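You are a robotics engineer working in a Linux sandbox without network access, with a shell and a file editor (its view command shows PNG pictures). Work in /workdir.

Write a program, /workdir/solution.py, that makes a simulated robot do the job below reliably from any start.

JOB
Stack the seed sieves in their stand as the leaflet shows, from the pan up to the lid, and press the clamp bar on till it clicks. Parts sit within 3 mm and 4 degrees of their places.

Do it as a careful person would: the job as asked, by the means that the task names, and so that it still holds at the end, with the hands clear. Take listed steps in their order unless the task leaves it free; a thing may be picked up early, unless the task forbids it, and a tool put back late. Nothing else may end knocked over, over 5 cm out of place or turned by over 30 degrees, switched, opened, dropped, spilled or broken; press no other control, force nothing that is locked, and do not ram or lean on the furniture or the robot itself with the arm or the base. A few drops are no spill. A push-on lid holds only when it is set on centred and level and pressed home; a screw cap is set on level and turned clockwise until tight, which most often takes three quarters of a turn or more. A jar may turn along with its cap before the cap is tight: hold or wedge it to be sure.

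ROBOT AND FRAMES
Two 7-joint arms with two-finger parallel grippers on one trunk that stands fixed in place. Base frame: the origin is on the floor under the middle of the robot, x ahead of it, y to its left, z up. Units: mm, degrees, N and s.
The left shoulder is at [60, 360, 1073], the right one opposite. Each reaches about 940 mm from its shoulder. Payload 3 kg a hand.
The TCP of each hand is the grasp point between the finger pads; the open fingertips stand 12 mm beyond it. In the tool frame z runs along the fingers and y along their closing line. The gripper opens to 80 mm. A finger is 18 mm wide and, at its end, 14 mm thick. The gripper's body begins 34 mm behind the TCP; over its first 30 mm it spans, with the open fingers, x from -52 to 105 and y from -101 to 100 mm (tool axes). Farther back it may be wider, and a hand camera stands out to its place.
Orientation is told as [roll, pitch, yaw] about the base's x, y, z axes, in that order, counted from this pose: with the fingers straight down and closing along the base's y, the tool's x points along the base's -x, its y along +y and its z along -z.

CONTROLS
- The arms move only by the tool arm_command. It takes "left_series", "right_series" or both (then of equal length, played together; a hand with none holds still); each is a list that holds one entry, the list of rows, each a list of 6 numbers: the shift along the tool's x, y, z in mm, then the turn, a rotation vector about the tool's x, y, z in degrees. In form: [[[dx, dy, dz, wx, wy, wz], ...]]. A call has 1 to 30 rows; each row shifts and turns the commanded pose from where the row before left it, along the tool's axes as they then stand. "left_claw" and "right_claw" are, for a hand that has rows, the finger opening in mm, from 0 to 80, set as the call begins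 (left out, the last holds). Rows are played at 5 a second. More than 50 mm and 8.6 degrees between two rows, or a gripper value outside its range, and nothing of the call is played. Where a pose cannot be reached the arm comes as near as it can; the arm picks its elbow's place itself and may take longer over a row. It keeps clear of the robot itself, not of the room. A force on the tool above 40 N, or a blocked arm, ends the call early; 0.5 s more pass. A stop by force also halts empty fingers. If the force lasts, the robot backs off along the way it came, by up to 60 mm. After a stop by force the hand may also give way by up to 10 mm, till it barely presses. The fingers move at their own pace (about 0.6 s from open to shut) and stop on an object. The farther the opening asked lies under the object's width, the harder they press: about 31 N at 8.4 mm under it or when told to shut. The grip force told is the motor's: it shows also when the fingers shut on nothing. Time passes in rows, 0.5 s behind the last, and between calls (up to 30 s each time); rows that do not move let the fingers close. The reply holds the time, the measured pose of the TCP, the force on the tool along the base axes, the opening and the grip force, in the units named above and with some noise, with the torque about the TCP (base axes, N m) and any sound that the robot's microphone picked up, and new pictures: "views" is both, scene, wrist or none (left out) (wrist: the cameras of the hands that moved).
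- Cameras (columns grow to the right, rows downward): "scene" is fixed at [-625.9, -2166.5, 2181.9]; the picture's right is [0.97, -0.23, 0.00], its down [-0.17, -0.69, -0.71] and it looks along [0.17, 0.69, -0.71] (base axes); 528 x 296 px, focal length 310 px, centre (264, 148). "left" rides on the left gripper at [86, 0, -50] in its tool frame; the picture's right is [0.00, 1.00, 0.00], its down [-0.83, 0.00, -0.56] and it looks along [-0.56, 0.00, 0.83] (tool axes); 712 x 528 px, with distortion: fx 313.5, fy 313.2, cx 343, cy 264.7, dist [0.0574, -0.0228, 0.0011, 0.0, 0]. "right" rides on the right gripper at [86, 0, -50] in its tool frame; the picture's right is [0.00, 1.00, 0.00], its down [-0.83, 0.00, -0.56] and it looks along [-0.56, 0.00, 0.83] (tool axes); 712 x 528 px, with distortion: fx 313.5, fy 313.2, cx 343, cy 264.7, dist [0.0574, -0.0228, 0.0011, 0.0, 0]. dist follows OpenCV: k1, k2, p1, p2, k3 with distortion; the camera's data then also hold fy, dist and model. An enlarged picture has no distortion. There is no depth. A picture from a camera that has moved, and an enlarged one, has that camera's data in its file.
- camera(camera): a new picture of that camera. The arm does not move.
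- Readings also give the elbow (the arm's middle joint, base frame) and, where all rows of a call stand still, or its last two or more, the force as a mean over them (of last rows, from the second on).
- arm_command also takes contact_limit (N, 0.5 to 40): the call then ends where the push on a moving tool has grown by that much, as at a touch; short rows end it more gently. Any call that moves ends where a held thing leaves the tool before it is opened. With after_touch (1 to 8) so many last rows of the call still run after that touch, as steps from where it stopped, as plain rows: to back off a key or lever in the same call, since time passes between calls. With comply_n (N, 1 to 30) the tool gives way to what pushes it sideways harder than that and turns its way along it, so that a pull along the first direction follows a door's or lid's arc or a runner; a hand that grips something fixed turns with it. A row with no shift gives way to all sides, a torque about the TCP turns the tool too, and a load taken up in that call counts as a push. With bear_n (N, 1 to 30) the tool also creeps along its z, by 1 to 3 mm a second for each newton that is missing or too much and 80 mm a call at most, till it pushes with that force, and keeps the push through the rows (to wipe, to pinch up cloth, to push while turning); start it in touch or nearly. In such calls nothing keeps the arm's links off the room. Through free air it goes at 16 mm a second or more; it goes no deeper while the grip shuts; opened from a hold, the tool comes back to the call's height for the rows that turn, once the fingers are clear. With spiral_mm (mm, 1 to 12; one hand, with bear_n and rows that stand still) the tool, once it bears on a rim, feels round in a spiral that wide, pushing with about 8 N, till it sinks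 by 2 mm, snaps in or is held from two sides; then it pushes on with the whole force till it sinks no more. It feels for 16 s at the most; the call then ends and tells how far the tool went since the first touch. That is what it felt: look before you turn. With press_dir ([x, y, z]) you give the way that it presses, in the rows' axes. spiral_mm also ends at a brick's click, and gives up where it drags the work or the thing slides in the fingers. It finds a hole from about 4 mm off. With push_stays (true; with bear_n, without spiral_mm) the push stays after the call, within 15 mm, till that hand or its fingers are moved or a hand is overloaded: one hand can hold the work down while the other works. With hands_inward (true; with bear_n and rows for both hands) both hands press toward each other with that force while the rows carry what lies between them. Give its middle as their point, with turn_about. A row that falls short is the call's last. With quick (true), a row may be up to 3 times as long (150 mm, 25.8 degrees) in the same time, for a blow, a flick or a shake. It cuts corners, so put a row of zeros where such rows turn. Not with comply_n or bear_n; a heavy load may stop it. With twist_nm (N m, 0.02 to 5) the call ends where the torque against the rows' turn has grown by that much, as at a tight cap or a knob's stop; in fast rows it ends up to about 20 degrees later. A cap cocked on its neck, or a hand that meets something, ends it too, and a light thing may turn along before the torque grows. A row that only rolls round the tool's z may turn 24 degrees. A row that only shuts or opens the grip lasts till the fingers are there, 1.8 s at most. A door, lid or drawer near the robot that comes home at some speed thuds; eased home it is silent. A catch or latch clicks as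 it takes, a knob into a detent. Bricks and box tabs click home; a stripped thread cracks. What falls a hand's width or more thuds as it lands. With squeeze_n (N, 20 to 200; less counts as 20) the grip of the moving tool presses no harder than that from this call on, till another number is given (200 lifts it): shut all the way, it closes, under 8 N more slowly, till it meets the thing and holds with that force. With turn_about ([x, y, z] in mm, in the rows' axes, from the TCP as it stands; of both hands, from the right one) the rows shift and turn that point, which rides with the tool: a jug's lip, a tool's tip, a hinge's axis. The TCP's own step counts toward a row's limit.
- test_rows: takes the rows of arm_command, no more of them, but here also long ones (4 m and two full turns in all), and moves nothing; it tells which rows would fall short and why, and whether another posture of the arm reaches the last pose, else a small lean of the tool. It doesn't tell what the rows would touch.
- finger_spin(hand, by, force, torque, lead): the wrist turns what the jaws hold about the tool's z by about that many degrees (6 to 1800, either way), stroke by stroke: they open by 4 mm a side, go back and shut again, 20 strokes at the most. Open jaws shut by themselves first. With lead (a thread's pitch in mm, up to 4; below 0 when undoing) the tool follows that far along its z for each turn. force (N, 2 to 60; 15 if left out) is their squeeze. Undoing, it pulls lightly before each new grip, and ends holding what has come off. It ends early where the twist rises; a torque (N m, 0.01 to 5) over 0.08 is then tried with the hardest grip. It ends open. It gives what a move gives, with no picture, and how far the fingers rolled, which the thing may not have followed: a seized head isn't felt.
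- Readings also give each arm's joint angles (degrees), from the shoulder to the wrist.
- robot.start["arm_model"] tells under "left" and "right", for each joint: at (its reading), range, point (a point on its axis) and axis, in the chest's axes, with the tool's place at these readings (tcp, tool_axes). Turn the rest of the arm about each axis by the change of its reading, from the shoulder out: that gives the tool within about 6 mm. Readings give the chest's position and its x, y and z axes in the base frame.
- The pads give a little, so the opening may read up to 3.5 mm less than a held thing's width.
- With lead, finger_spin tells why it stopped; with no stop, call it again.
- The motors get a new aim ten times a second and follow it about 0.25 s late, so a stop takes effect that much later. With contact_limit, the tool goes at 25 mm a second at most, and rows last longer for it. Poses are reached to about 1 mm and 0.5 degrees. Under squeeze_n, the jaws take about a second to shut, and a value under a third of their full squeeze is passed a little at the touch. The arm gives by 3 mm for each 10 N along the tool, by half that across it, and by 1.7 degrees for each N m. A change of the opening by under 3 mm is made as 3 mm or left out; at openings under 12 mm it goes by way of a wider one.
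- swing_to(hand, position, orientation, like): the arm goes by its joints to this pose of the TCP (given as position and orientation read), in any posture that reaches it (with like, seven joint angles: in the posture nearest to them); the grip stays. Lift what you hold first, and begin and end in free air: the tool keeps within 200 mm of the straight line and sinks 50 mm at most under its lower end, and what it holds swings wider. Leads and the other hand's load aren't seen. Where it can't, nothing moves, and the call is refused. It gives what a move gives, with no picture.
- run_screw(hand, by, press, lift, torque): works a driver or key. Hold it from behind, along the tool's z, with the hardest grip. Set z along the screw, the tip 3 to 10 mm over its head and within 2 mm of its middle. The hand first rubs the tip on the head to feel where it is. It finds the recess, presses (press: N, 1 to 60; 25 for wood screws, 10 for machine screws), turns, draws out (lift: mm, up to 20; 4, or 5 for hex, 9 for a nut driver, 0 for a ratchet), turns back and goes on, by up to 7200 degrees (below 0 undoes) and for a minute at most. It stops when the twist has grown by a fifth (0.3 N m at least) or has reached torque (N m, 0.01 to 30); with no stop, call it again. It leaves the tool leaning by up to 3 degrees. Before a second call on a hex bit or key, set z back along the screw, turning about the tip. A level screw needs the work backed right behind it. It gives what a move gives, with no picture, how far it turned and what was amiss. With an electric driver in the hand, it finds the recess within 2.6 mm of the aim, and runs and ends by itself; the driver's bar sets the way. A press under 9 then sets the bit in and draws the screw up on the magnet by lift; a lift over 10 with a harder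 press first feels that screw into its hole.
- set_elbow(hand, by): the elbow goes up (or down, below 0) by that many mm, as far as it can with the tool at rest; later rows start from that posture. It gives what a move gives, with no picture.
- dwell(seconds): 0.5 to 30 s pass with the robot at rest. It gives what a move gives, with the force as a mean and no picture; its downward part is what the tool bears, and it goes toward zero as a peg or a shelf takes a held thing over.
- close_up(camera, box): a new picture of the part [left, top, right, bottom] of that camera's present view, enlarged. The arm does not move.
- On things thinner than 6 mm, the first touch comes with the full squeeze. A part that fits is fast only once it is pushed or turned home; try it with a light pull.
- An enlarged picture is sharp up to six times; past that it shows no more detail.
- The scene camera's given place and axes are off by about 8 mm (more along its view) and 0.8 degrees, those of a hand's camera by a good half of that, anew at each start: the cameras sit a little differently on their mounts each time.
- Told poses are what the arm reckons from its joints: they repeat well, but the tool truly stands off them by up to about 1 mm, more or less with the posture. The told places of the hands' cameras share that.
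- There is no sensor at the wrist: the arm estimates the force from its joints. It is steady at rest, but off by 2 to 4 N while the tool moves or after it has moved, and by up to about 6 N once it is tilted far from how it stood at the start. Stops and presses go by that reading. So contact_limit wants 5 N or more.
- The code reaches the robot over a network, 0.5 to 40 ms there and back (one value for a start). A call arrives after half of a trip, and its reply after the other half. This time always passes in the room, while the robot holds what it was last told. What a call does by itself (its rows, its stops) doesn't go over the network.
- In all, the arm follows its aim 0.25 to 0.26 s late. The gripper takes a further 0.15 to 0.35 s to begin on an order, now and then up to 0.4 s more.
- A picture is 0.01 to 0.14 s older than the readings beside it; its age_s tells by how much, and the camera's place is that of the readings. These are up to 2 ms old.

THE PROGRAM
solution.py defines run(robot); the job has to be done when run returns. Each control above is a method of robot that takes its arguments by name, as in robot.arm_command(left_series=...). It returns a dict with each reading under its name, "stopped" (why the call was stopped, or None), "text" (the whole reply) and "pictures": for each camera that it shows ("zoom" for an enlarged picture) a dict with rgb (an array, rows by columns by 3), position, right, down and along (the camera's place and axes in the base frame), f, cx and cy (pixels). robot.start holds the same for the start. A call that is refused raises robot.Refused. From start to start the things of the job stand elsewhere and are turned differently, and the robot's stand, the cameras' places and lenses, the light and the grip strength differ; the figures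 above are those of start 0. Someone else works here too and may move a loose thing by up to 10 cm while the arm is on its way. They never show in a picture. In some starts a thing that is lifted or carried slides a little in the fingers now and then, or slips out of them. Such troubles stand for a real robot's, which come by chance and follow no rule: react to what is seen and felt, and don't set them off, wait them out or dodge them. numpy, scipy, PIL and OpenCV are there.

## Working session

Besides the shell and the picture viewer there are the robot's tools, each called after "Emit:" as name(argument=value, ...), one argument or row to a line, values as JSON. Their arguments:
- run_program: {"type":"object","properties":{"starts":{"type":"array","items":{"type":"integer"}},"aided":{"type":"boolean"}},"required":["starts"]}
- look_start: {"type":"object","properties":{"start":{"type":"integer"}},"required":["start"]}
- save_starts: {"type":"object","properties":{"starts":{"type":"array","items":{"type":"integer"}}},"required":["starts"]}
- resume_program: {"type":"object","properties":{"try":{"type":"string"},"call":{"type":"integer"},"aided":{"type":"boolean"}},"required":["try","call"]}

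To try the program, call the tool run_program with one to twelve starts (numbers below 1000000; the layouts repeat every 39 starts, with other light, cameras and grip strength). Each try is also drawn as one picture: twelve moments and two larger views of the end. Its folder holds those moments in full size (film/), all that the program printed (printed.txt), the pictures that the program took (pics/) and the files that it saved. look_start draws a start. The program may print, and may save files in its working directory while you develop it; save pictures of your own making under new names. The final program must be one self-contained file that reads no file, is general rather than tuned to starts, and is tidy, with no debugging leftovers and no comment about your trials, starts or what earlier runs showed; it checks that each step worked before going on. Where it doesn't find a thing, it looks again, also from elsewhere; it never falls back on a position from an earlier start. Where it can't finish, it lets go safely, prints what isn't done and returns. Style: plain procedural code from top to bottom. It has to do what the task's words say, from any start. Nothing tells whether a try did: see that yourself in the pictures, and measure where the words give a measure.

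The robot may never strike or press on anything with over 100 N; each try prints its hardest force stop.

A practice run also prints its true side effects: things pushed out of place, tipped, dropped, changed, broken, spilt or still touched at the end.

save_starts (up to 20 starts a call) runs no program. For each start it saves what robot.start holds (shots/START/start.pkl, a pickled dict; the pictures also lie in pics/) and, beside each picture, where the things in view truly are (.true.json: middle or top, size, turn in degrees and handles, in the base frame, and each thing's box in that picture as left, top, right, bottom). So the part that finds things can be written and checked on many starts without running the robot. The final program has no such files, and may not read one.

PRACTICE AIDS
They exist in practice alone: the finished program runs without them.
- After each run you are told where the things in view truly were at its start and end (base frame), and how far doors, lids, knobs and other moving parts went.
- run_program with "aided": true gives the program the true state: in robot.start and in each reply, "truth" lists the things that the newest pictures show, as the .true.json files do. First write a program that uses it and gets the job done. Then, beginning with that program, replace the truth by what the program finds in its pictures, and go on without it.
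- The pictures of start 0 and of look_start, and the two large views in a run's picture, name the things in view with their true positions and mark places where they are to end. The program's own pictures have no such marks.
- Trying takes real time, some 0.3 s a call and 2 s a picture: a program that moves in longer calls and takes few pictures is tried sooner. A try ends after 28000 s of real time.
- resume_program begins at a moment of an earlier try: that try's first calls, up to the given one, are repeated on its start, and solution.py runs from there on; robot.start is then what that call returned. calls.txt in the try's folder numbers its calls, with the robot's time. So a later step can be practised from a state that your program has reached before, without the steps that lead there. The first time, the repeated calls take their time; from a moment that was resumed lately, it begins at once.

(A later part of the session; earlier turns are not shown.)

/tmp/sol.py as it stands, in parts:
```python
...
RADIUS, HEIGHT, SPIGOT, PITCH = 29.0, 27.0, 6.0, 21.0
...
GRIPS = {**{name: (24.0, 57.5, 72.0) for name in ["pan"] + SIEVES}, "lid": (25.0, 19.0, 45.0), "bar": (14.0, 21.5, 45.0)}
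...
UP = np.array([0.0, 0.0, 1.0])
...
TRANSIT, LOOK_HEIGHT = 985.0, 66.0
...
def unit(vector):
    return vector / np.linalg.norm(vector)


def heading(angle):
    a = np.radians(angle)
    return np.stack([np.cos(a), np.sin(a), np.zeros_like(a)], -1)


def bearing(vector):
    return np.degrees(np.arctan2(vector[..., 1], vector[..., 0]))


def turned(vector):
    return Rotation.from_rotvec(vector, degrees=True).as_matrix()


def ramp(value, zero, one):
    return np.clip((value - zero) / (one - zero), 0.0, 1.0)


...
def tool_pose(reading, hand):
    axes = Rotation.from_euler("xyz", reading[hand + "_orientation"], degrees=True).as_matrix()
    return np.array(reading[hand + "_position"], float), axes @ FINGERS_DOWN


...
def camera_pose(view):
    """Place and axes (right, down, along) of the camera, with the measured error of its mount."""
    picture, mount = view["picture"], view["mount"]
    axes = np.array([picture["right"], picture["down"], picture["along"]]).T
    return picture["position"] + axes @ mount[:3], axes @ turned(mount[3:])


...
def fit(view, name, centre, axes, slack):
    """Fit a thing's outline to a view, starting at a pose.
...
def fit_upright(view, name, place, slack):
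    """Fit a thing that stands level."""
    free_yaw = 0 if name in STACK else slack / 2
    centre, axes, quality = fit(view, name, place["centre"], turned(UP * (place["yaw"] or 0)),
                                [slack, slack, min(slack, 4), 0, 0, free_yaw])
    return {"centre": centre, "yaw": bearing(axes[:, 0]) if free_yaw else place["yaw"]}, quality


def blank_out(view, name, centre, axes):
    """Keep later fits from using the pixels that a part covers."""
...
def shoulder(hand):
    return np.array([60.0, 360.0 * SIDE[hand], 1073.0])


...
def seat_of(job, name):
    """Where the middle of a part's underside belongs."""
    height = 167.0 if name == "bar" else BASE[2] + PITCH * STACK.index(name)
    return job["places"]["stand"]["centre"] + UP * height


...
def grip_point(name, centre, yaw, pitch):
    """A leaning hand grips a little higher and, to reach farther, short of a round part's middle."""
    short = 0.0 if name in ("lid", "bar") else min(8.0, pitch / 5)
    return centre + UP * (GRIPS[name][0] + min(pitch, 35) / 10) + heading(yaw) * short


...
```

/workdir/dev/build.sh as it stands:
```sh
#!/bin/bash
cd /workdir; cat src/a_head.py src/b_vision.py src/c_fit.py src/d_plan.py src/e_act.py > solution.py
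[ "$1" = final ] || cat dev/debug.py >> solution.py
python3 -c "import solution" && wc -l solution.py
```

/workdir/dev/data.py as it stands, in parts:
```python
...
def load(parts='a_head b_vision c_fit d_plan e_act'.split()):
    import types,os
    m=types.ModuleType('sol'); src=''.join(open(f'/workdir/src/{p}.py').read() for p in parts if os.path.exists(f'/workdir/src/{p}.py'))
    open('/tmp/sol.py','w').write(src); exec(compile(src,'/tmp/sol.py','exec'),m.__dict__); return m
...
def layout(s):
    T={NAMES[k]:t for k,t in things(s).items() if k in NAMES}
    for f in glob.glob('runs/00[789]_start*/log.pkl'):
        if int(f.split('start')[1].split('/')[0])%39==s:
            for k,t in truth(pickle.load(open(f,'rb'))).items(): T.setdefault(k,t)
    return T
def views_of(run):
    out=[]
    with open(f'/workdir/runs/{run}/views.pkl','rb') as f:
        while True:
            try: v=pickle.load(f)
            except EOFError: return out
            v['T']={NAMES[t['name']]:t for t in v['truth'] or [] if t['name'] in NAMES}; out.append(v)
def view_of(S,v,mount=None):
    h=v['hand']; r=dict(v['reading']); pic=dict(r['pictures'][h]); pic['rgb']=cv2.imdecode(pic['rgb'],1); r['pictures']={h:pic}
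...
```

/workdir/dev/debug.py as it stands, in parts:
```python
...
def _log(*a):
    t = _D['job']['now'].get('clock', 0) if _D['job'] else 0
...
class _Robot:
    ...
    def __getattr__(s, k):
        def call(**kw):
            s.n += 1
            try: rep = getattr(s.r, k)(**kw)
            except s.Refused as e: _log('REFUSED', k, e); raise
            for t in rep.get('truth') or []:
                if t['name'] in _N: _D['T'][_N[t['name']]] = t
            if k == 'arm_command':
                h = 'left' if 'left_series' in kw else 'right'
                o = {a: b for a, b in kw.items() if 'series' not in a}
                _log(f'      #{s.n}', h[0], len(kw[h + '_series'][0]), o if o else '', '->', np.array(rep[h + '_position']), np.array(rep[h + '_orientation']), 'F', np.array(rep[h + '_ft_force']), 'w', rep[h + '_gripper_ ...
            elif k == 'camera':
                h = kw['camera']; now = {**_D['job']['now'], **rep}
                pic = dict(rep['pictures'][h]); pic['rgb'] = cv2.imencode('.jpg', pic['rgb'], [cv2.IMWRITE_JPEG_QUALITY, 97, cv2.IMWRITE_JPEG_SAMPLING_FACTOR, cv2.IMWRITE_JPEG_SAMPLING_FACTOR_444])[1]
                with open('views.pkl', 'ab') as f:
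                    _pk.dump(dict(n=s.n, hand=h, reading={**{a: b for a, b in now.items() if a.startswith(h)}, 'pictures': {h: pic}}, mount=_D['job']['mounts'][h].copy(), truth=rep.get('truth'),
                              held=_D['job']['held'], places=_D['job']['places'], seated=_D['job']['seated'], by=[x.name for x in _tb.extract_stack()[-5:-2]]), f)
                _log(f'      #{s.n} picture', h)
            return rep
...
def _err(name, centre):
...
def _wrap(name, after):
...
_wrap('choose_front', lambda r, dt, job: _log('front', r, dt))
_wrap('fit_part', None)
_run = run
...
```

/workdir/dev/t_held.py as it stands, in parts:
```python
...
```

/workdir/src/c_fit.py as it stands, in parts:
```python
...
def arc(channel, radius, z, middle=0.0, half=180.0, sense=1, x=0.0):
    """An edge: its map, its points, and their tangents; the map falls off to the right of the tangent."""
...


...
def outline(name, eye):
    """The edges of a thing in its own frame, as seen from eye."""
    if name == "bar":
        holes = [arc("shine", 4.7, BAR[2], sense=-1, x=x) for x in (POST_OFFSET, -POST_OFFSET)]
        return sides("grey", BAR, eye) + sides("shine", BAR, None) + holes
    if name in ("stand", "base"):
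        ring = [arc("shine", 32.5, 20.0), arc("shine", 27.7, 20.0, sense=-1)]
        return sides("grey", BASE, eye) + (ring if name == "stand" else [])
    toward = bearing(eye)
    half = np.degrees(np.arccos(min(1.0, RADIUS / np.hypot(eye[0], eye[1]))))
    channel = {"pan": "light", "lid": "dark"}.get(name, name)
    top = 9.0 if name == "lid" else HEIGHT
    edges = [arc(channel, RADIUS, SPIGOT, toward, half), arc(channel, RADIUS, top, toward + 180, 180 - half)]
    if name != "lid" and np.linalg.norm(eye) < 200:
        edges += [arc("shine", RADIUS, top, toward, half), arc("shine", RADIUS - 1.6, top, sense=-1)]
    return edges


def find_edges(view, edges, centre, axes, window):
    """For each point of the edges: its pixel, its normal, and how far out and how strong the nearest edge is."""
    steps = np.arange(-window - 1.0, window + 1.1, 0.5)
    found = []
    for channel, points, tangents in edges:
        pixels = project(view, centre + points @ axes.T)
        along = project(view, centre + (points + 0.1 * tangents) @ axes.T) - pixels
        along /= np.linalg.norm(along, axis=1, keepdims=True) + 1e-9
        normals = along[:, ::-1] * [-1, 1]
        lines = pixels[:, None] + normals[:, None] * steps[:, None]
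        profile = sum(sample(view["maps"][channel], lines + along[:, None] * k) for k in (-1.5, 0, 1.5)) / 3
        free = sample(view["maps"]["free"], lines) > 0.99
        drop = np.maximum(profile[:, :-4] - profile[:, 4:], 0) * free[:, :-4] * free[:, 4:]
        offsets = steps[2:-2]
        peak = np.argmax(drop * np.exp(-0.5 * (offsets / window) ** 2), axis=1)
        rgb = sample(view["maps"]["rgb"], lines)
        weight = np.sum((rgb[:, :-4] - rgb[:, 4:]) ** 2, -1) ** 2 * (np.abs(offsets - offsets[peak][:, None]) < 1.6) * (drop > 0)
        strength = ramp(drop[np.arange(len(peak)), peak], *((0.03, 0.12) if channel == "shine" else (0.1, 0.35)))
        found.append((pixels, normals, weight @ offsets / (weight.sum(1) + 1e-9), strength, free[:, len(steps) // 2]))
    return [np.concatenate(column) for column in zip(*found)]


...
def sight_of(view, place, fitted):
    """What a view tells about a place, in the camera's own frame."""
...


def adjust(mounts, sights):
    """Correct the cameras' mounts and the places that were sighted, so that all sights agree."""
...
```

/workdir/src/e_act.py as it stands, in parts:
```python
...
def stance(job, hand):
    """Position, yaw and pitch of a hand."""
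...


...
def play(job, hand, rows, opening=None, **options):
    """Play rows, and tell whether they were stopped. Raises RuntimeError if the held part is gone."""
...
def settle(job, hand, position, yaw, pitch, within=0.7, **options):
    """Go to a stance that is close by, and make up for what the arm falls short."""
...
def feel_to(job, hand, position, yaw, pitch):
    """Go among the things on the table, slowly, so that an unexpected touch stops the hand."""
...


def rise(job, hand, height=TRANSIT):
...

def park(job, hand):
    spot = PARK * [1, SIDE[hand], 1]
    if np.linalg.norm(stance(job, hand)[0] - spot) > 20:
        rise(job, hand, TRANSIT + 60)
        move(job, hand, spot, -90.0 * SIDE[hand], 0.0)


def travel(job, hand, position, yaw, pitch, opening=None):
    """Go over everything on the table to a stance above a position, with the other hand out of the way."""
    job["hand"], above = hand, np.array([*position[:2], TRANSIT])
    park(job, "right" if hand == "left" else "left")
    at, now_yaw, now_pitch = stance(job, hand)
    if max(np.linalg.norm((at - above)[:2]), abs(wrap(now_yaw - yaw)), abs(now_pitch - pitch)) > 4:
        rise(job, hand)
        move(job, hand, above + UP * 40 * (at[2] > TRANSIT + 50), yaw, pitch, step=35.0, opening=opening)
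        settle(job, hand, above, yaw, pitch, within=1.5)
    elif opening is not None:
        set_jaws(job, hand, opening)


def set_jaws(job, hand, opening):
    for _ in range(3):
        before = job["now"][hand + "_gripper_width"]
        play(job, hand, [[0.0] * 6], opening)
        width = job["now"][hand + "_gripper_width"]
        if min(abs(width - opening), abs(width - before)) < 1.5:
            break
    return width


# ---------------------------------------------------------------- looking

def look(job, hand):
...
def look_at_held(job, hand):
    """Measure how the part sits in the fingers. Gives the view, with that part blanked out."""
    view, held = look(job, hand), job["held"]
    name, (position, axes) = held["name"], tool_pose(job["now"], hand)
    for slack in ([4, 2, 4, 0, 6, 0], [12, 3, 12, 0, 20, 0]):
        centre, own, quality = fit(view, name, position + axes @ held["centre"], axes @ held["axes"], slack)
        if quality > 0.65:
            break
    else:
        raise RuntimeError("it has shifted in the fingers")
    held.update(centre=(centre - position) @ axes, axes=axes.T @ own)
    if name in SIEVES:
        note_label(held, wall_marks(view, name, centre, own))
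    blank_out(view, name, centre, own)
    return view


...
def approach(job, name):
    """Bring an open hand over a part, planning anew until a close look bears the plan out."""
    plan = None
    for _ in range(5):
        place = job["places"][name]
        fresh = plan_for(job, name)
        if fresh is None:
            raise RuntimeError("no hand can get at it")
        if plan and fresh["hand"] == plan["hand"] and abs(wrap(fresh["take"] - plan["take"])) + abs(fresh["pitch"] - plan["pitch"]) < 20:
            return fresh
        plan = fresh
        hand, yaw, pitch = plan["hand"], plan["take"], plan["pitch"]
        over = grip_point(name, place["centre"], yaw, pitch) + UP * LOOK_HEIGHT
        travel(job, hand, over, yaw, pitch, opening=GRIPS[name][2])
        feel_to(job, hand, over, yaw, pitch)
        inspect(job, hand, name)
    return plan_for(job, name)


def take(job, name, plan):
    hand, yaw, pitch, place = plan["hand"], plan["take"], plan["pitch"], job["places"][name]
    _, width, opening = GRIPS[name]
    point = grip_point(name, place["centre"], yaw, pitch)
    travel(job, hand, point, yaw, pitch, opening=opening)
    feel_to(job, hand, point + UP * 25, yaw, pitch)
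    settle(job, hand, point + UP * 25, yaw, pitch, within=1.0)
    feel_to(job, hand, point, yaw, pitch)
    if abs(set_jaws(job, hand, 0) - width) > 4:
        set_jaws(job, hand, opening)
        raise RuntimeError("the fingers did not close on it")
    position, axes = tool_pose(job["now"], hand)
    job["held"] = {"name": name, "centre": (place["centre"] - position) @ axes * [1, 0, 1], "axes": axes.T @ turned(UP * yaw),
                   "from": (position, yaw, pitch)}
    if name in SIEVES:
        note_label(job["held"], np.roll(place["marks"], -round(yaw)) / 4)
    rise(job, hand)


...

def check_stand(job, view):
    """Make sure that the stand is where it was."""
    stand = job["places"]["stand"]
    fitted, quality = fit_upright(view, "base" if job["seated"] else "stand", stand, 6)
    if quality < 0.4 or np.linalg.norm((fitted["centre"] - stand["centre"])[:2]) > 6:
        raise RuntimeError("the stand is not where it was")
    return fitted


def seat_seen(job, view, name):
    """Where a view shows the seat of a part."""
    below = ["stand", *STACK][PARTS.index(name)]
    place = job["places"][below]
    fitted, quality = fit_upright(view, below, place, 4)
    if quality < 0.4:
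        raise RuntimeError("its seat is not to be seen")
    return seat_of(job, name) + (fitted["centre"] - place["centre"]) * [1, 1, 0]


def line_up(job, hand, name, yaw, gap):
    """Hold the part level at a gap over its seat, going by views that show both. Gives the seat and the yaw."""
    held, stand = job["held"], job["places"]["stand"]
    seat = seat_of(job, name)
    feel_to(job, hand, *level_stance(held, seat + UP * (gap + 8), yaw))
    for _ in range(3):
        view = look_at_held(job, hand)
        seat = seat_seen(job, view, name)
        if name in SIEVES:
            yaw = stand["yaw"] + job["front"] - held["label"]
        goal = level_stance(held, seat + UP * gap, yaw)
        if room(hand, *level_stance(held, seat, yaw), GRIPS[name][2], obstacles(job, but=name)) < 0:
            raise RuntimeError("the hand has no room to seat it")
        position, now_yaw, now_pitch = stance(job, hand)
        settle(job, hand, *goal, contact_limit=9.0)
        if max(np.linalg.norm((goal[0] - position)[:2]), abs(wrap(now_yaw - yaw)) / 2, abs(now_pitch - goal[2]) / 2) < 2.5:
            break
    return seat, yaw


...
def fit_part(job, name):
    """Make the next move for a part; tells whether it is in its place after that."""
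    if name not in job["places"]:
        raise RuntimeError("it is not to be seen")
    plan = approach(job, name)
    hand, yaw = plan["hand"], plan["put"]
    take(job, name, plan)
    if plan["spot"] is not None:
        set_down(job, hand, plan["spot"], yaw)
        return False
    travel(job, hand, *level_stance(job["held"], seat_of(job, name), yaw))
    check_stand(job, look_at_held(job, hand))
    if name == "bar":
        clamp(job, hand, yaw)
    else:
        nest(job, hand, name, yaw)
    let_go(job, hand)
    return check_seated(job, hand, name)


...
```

View /workdir/view/m.png

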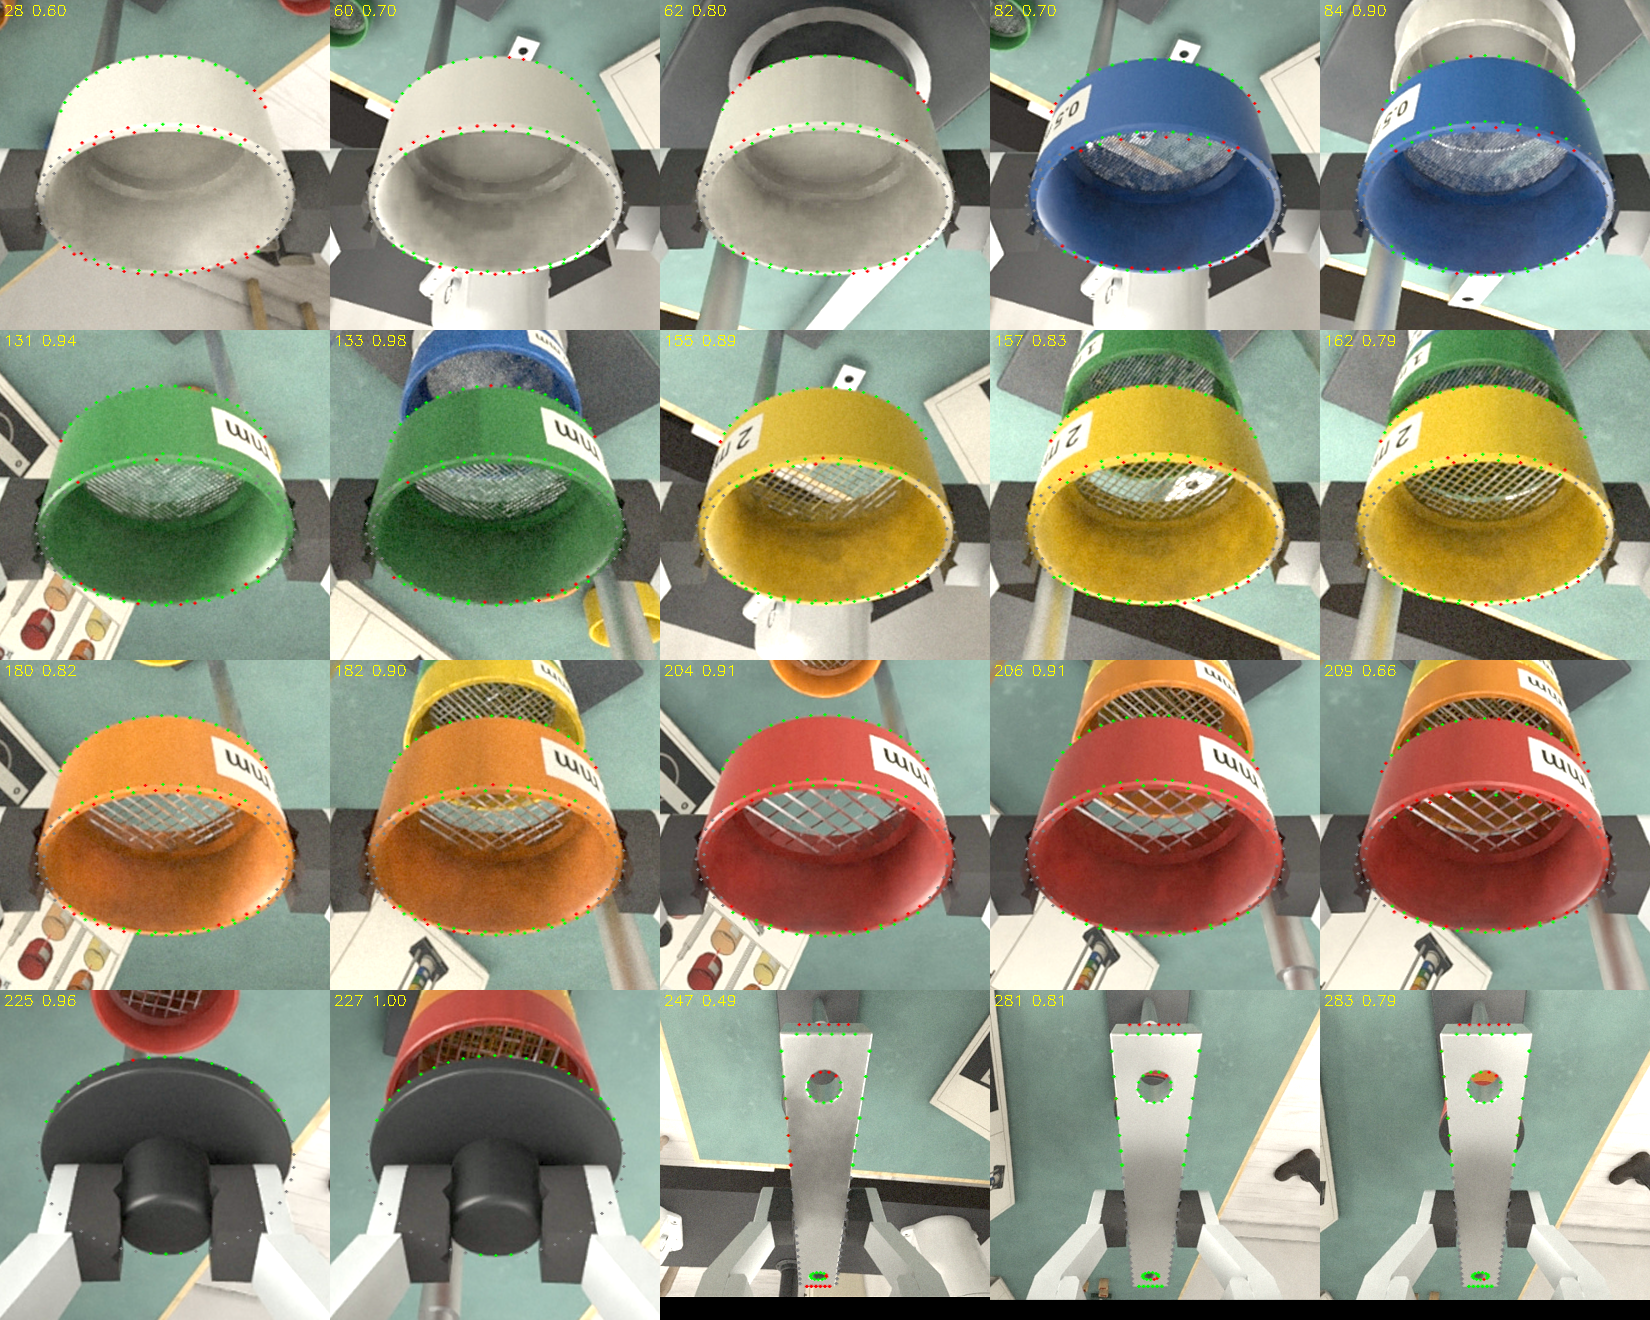

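```bash
cd /workdir && cat > dev/t_bundle.py <<'E'
import sys; sys.path.insert(0,'/workdir/dev')
from data import *
from scipy.optimize import least_squares
S=load(); np.set_printoptions(precision=2,suppress=True,linewidth=200)
for run in sys.argv[1:]:
    obs=[]
    for v in views_of(run):
        view=view_of(S,v); raw=S.camera_pose(dict(view,mount=np.zeros(6))); eye,ax=S.camera_pose(view)
        held=v['held']['name'] if v['held'] else None
        if held:
            t=v['T'].get(held); h=v['held']; p,A=S.tool_pose(v['reading'],v['hand'])
            c,a,q=S.fit(view,held,p+A@h['centre'],A@h['axes'],[4,2,4,0,6,0])
            if t and q>.7 and t['tilt']<2: obs.append((v['hand'],held+'H',raw,(c-eye)@ax,np.array(t['centre'][:2]+[t['foot_top_z'][0]])))
            S.blank_out(view,held,c,a)
        for n,t in v['T'].items():
            if n in(held,'leaflet') or t['tilt']>1: continue
            if n in v['seated'][:-1] or (v['seated'] and n==v['seated'][-1] and 'check_seated' in v['by']): continue
            P=np.array(t['centre'][:2]+[t['foot_top_z'][0]]); m='base' if n=='stand' and (v['seated'] or 'check_seated' in v['by']) else n
            f,q=S.fit_upright(view,m,dict(centre=P,yaw=t['yaw'] if n in('bar','stand') else None),5)
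            c,a,q=S.fit(view,m,f['centre'],S.turned(S.UP*(f['yaw'] or 0)),[5,5,20,0,0,2 if n in('bar','stand') else 0])
            if q>.7: obs.append((v['hand'],m,raw,(c-eye)@ax,P))
    def res(x):
        out=[]
        for h,n,(e,A),ray,P in obs:
            m=x[6*(h=='right'):][:6]; r=(P-e-A@m[:3])@(A@S.turned(m[3:])); d=np.linalg.norm(ray)
            r=r*[1+x[12+(h=='right')]]*np.array([1,1,0])+r*[0,0,1]
            out.append(np.cross(r,ray/d)/(0.6+d/1000))
        return np.concatenate(out+[x[12:]*30])
    x=least_squares(res,np.zeros(14),loss='soft_l1').x
    print(run,x[:6],x[6:12],'f err %',100*x[12:],'rms',np.std(res(x)).round(2))
    import collections; G=collections.defaultdict(list)
    for h,n,(e,A),ray,P in obs:
        m=x[6*(h=='right'):][:6]; r=(P-e-A@m[:3]); d=np.linalg.norm(r)
        G[('sieve'+n[-1]*(n[-1]=='H') if n.rstrip('H') in S.SIEVES else n,0 if d<180 else 1 if d<320 else 2)].append(100*(np.linalg.norm(ray)/d-1))
    print('  '.join(f'{k[0]}/{k[1]}: {np.median(g):.1f}±{np.std(g):.1f}({len(g)})' for k,g in sorted(G.items())))
E
time python3 dev/t_bundle.py 010_start15; python3 -c "
import json,glob
for f in sorted(glob.glob('/workdir/shots/1[0-4]/pics/000_left.json')): d=json.load(open(f)); print({k:d[k] for k in d if k in('f','fy','cx','cy','dist')})"
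```

```text
010_start15 [-0.66  2.44 -2.72 -0.44 -0.11 -0.08] [-2.66  1.35 -0.72  0.11  0.19 -0.37] f err % [0.   0.02] rms 0.66
bar/0: 0.6±0.3(5)  bar/1: 0.7±0.4(6)  bar/2: 0.7±0.3(20)  barH/0: 0.8±0.2(2)  base/0: 1.4±0.0(3)  base/1: 1.5±1.1(17)  base/2: 1.3±1.4(10)  lid/0: 0.7±0.3(2)  lid/1: 0.9±1.0(6)  lid/2: -0.1±0.4(29)  lidH/0: -1.1±0.0(1)  pan/0: 1.0±0.1(3)  pan/1: -4.4±0.0(1)  pan/2: -0.1±0.2(8)  panH/0: 0.0±0.4(2)  sieve/0: 1.0±0.3(19)  sieve/1: 0.6±1.4(32)  sieve/2: 0.3±0.9(97)  sieveH/0: 0.2±0.8(10)  stand/0: 0.9±0.0(1)  stand/1: 2.2±0.0(2)  stand/2: 2.5±0.5(12)
{'f': 313.5, 'cx': 343.0, 'cy': 264.7, 'fy': 313.2, 'dist': [0.0574, -0.0228, 0.0011, 0.0, 0]}
{'f': 313.5, 'cx': 343.0, 'cy': 264.7, 'fy': 313.2, 'dist': [0.0574, -0.0228, 0.0011, 0.0, 0]}
{'f': 313.5, 'cx': 343.0, 'cy': 264.7, 'fy': 313.2, 'dist': [0.0574, -0.0228, 0.0011, 0.0, 0]}
{'f': 313.5, 'cx': 343.0, 'cy': 264.7, 'fy': 313.2, 'dist': [0.0574, -0.0228, 0.0011, 0.0, 0]}
{'f': 313.5, 'cx': 343.0, 'cy': 264.7, 'fy': 313.2, 'dist': [0.0574, -0.0228, 0.0011, 0.0, 0]}
real	0m14.769s
user	0m16.069s
sys	0m0.140s
```

View /workdir/view/layouts1.png

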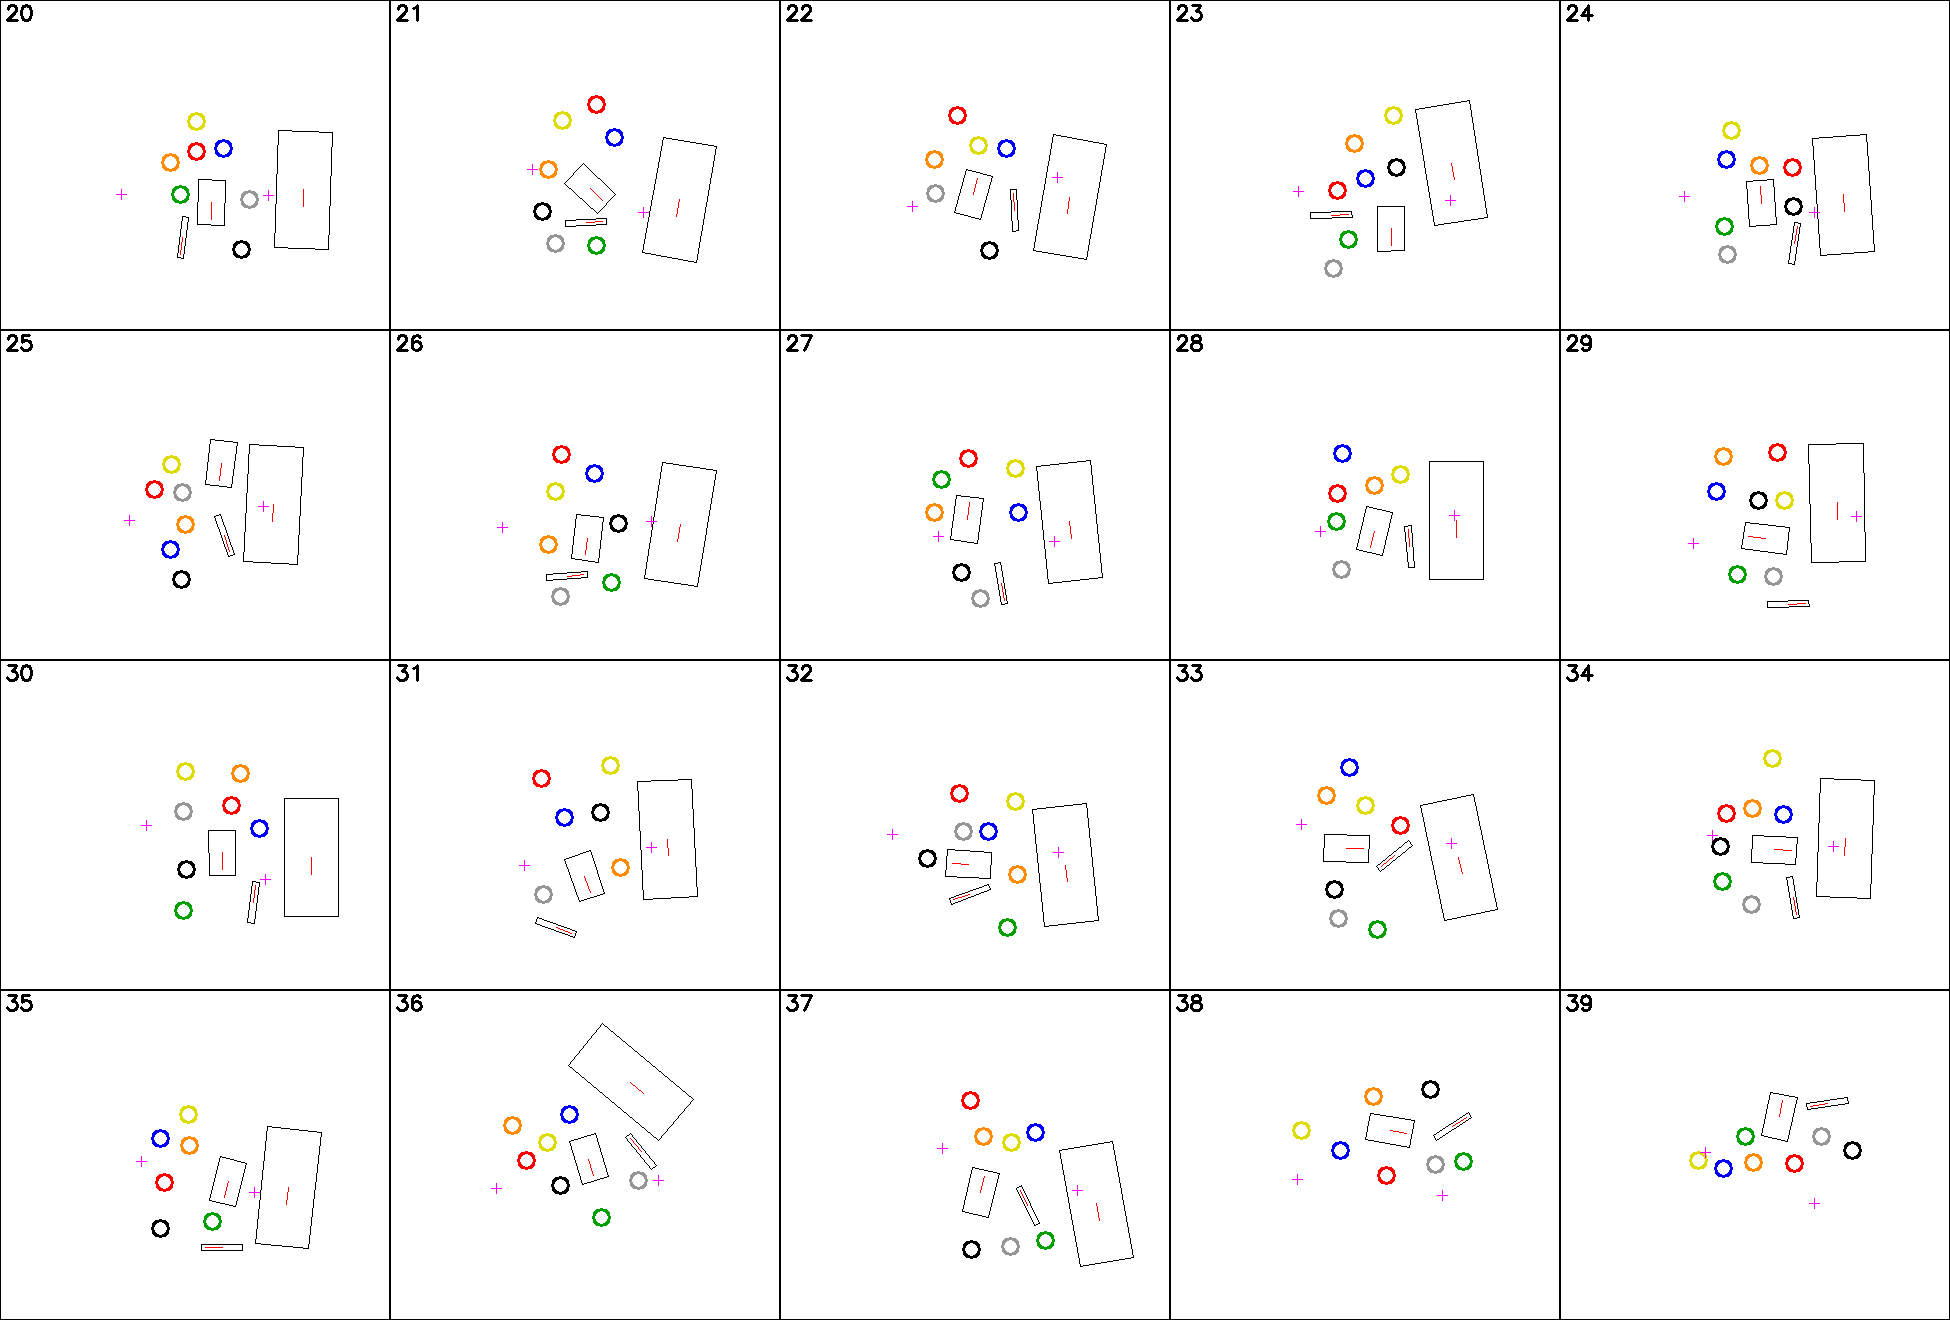

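```bash
cd /workdir && python3 - <<'E'
import sys; sys.path.insert(0,'dev')
from data import *
for s in (3,11,19,28,34,38):
    T=layout(s); print(s,{k:(t['centre'][:2],t['yaw']) if k in('bar','stand','leaflet') else t['centre'][:2] for k,t in T.items()})
E
```

```text
3 {'stand': ([306.0, -7.0], -87.0), 'pan': [562.0, -119.0], 'blue': [704.0, 137.0], 'green': [347.0, 137.0], 'yellow': [857.0, 55.0], 'orange': [668.0, -82.0], 'red': [452.0, -7.0], 'lid': [584.0, 102.0], 'bar': ([423.0, -148.0], 19.0), 'leaflet': ([526.0, -322.0], 175.0)}
11 {'stand': ([489.0, -91.0], 2.0), 'pan': [494.0, 37.0], 'blue': [659.0, -62.0], 'green': [333.0, -152.0], 'yellow': [874.0, -45.0], 'orange': [687.0, -179.0], 'red': [651.0, 34.0], 'lid': [380.0, 93.0], 'bar': ([509.0, -194.0], -165.0), 'leaflet': ([481.0, -347.0], 178.0)}
19 {'stand': ([527.0, 9.0], 167.0), 'pan': [319.0, -137.0], 'blue': [752.0, 35.0], 'green': [327.0, 87.0], 'yellow': [854.0, 92.0], 'orange': [676.0, -69.0], 'red': [774.0, -88.0], 'lid': [534.0, 157.0], 'bar': ([455.0, -113.0], -164.0), 'leaflet': ([653.0, -311.0], 166.0)}
28 {'stand': ([532.0, -33.0], 167.0), 'pan': [395.0, 85.0], 'blue': [809.0, 80.0], 'green': [566.0, 101.0], 'yellow': [735.0, -128.0], 'orange': [693.0, -35.0], 'red': [665.0, 100.0], 'bar': ([476.0, -160.0], 5.0), 'leaflet': ([569.0, -326.0], 180.0)}
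34 {'stand': ([572.0, -69.0], -93.0), 'pan': [378.0, 12.0], 'blue': [698.0, -101.0], 'green': [460.0, 115.0], 'yellow': [898.0, -63.0], 'orange': [719.0, 10.0], 'red': [701.0, 103.0], 'lid': [585.0, 124.0], 'bar': ([401.0, -137.0], -170.0), 'leaflet': ([612.0, -322.0], 178.0)}
38 {'stand': ([749.0, -90.0], -100.0), 'pan': [625.0, -253.0], 'blue': [676.0, 88.0], 'green': [636.0, -353.0], 'yellow': [749.0, 226.0], 'orange': [871.0, -32.0], 'red': [588.0, -78.0], 'lid': [896.0, -234.0], 'bar': ([762.0, -312.0], -57.0), 'leaflet': ([1062.0, -28.0], -85.0)}
```

```bash
cd /workdir && python3 - <<'E'
p='/workdir/src/c_fit.py'; s=open(p).read()
old=s[s.index('    top = 9.0 if name == "lid" else HEIGHT\n'):s.index('def find_edges')]
new='''    edges = [arc(channel, RADIUS, SPIGOT, toward, half)]
    if name == "lid":
        if eye[2] > 1.1 * np.hypot(eye[0], eye[1]):
            return edges + [arc(channel, RADIUS, 9.0, toward + 180, 180 - half)]
        return edges + [arc(channel, RADIUS, 9.0, toward + side * 105, 30) for side in (1, -1)] + [arc(channel, 9.2, 25.7, toward + 180, 35)]
    edges.append(arc(channel, RADIUS, HEIGHT, toward + 180, 180 - half))
    if np.linalg.norm(eye) < 200:
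        edges += [arc("shine", RADIUS, HEIGHT, toward, half), arc("shine", RADIUS - 1.6, HEIGHT, sense=-1)]
    return edges


'''
s=s.replace(old,new); open(p,'w').write(s)

p='/workdir/src/e_act.py'; s=open(p).read()
def rep(a,b):
    global s
    assert s.count(a)==1,a
    s=s.replace(a,b)
rep('''        settle(job, hand, above, yaw, pitch, within=1.5)
    elif opening is not None:
        set_jaws(job, hand, opening)
''','''        lift_elbow(job, hand)
        settle(job, hand, above, yaw, pitch, within=1.5)
    elif opening is not None and abs(job["now"][hand + "_gripper_width"] - opening) > 2:
        set_jaws(job, hand, opening)
''')
rep('''def park(job, hand):''','''def lift_elbow(job, hand):
    """The plans count on an elbow that stands over the line from shoulder to hand."""
    aside = heading(bearing(stance(job, hand)[0] - shoulder(hand)) + 90)
    if abs((job["now"][hand + "_elbow"] - shoulder(hand)) @ aside) > 40:
        job["now"] = job["robot"].set_elbow(hand=hand, by=100)


def park(job, hand):''')
rep(s[s.index('    for _ in range(3):\n        before = job'):s.index('# ---------------------------------------------------------------- looking')],'''    play(job, hand, [[0.0] * 6], opening)
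    return job["now"][hand + "_gripper_width"]


''')
rep(s[s.index('    for slack in ([4, 2, 4, 0, 6, 0]'):s.index('    held.update(centre=(centre - position)')],'''    centre, own, quality = max((fit(view, name, position + axes @ held["centre"], axes @ held["axes"], slack)
                                for slack in ([2, 2, 2, 0, 2, 0], [4, 2, 4, 0, 6, 0], [12, 2, 12, 0, 20, 0])), key=lambda found: found[2])
    if quality < 0.4:
        raise RuntimeError("it has shifted in the fingers")
''')
rep('''        over = grip_point(name, place["centre"], yaw, pitch) + UP * LOOK_HEIGHT
        travel(job, hand, over, yaw, pitch, opening=GRIPS[name][2])
''','''        over = plan.get("start", grip_point(name, place["centre"], yaw, pitch)) + UP * LOOK_HEIGHT
        travel(job, hand, over, yaw, pitch, opening=plan.get("opening", GRIPS[name][2]))
''')
rep('''def take(job, name, plan):
    hand, yaw, pitch, place = plan["hand"], plan["take"], plan["pitch"], job["places"][name]
    _, width, opening = GRIPS[name]
    point = grip_point(name, place["centre"], yaw, pitch)
    travel(job, hand, point, yaw, pitch, opening=opening)
    feel_to(job, hand, point + UP * 25, yaw, pitch)
    settle(job, hand, point + UP * 25, yaw, pitch, within=1.0)
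    feel_to(job, hand, point, yaw, pitch)
''','''def reach_down(job, hand, point, yaw, pitch, opening):
    travel(job, hand, point, yaw, pitch, opening)
    feel_to(job, hand, point + UP * 25, yaw, pitch)
    settle(job, hand, point + UP * 25, yaw, pitch, within=1.2)
    feel_to(job, hand, point, yaw, pitch)


def shove(job, plan):
    """Slide a part over the table with the fingertips."""
    hand, yaw, pitch = plan["hand"], plan["take"], plan["pitch"]
    reach_down(job, hand, plan["start"], yaw, pitch, plan["opening"])
    feel_to(job, hand, plan["end"], yaw, pitch)
    feel_to(job, hand, plan["end"] - 4 * unit(plan["end"] - plan["start"]), yaw, pitch)
    rise(job, hand)
    job["places"] = None


def take(job, name, plan):
    hand, yaw, pitch, place = plan["hand"], plan["take"], plan["pitch"], job["places"][name]
    _, width, opening = GRIPS[name]
    reach_down(job, hand, grip_point(name, place["centre"], yaw, pitch), yaw, pitch, opening)
    if fit_upright(look(job, hand), name, place, 4)[1] < 0.4:
        raise RuntimeError("it is not between the fingers")
''')
rep(s[s.index('def check_stand'):s.index('def line_up')],'''def check_stand(job, view):
    """Make sure that the stand is where it was, and let the view add to what is known of it."""
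    stand = job["places"]["stand"]
    fitted, quality = fit_upright(view, "base" if job["seated"] else "stand", stand, 6)
    if quality < 0.4 or np.linalg.norm((fitted["centre"] - stand["centre"])[:2]) > 7:
        raise RuntimeError("the stand is not where it was")
    job["sights"].append(sight_of(view, stand, fitted))
    adjust(job["mounts"], job["sights"])


def seat_seen(job, view, name):
    """Where to seat a part: in the one below, and as near to the stand's axis as the play between them allows."""
    seat, stand = seat_of(job, name), job["places"]["stand"]
    fitted, quality = fit_upright(view, "base" if job["seated"] else "stand", stand, 3)
    if quality > 0.5:
        seat[:2] = fitted["centre"][:2]
    if name in ("pan", "bar"):
        return seat
    below = job["seated"][-1]
    fitted, quality = fit_upright(view, below, job["places"][below], 4)
    if quality < 0.35:
        raise RuntimeError("its seat is not to be seen")
    off = (fitted["centre"] - seat) * [1, 1, 0]
    return seat + off * ramp(1.0 / np.linalg.norm(off), 1.0, 0.0)


''')
rep('''    hand, yaw = plan["hand"], plan["put"]
''','''    if "start" in plan:
        shove(job, plan)
        return False
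    hand, yaw = plan["hand"], plan["put"]
''')
open(p,'w').write(s)

p='/workdir/dev/debug.py'; s=open(p).read()
rep('''rep.get('heard') or '')
''','''rep.get('heard') or '', 'elbow', np.round(rep[h + '_elbow']).astype(int).tolist())
            elif k == 'set_elbow':
                h = kw['hand']; _log(f'      #{s.n} elbow', rep[h + '_elbow'], rep[h + '_joint angles'], rep[h + '_position'], rep['stopped'])
''')
rep("_wrap('fit_part', None)","_wrap('fit_part', None); _wrap('seat_seen', lambda r, dt, job, view, name: _log('   aim', r, _err('stand', r), 'consensus', _err('stand', job['places']['stand']['centre'])))")
open(p,'w').write(s)
E
dev/build.sh; python3 dev/t_held.py 010_start15 225 227
```

```text
1116 solution.py
225 lid 0.93 [88.0, 202.9, 1357.9] [-70.8, -21.0, 109.1, 121.7, 25.2, 53.8, 44.6]
227 lid 0.95 [106.0, 166.2, 1332.0] [-82.4, -28.2, 119.9, 120.8, 36.7, 53.3, 35.8]
```

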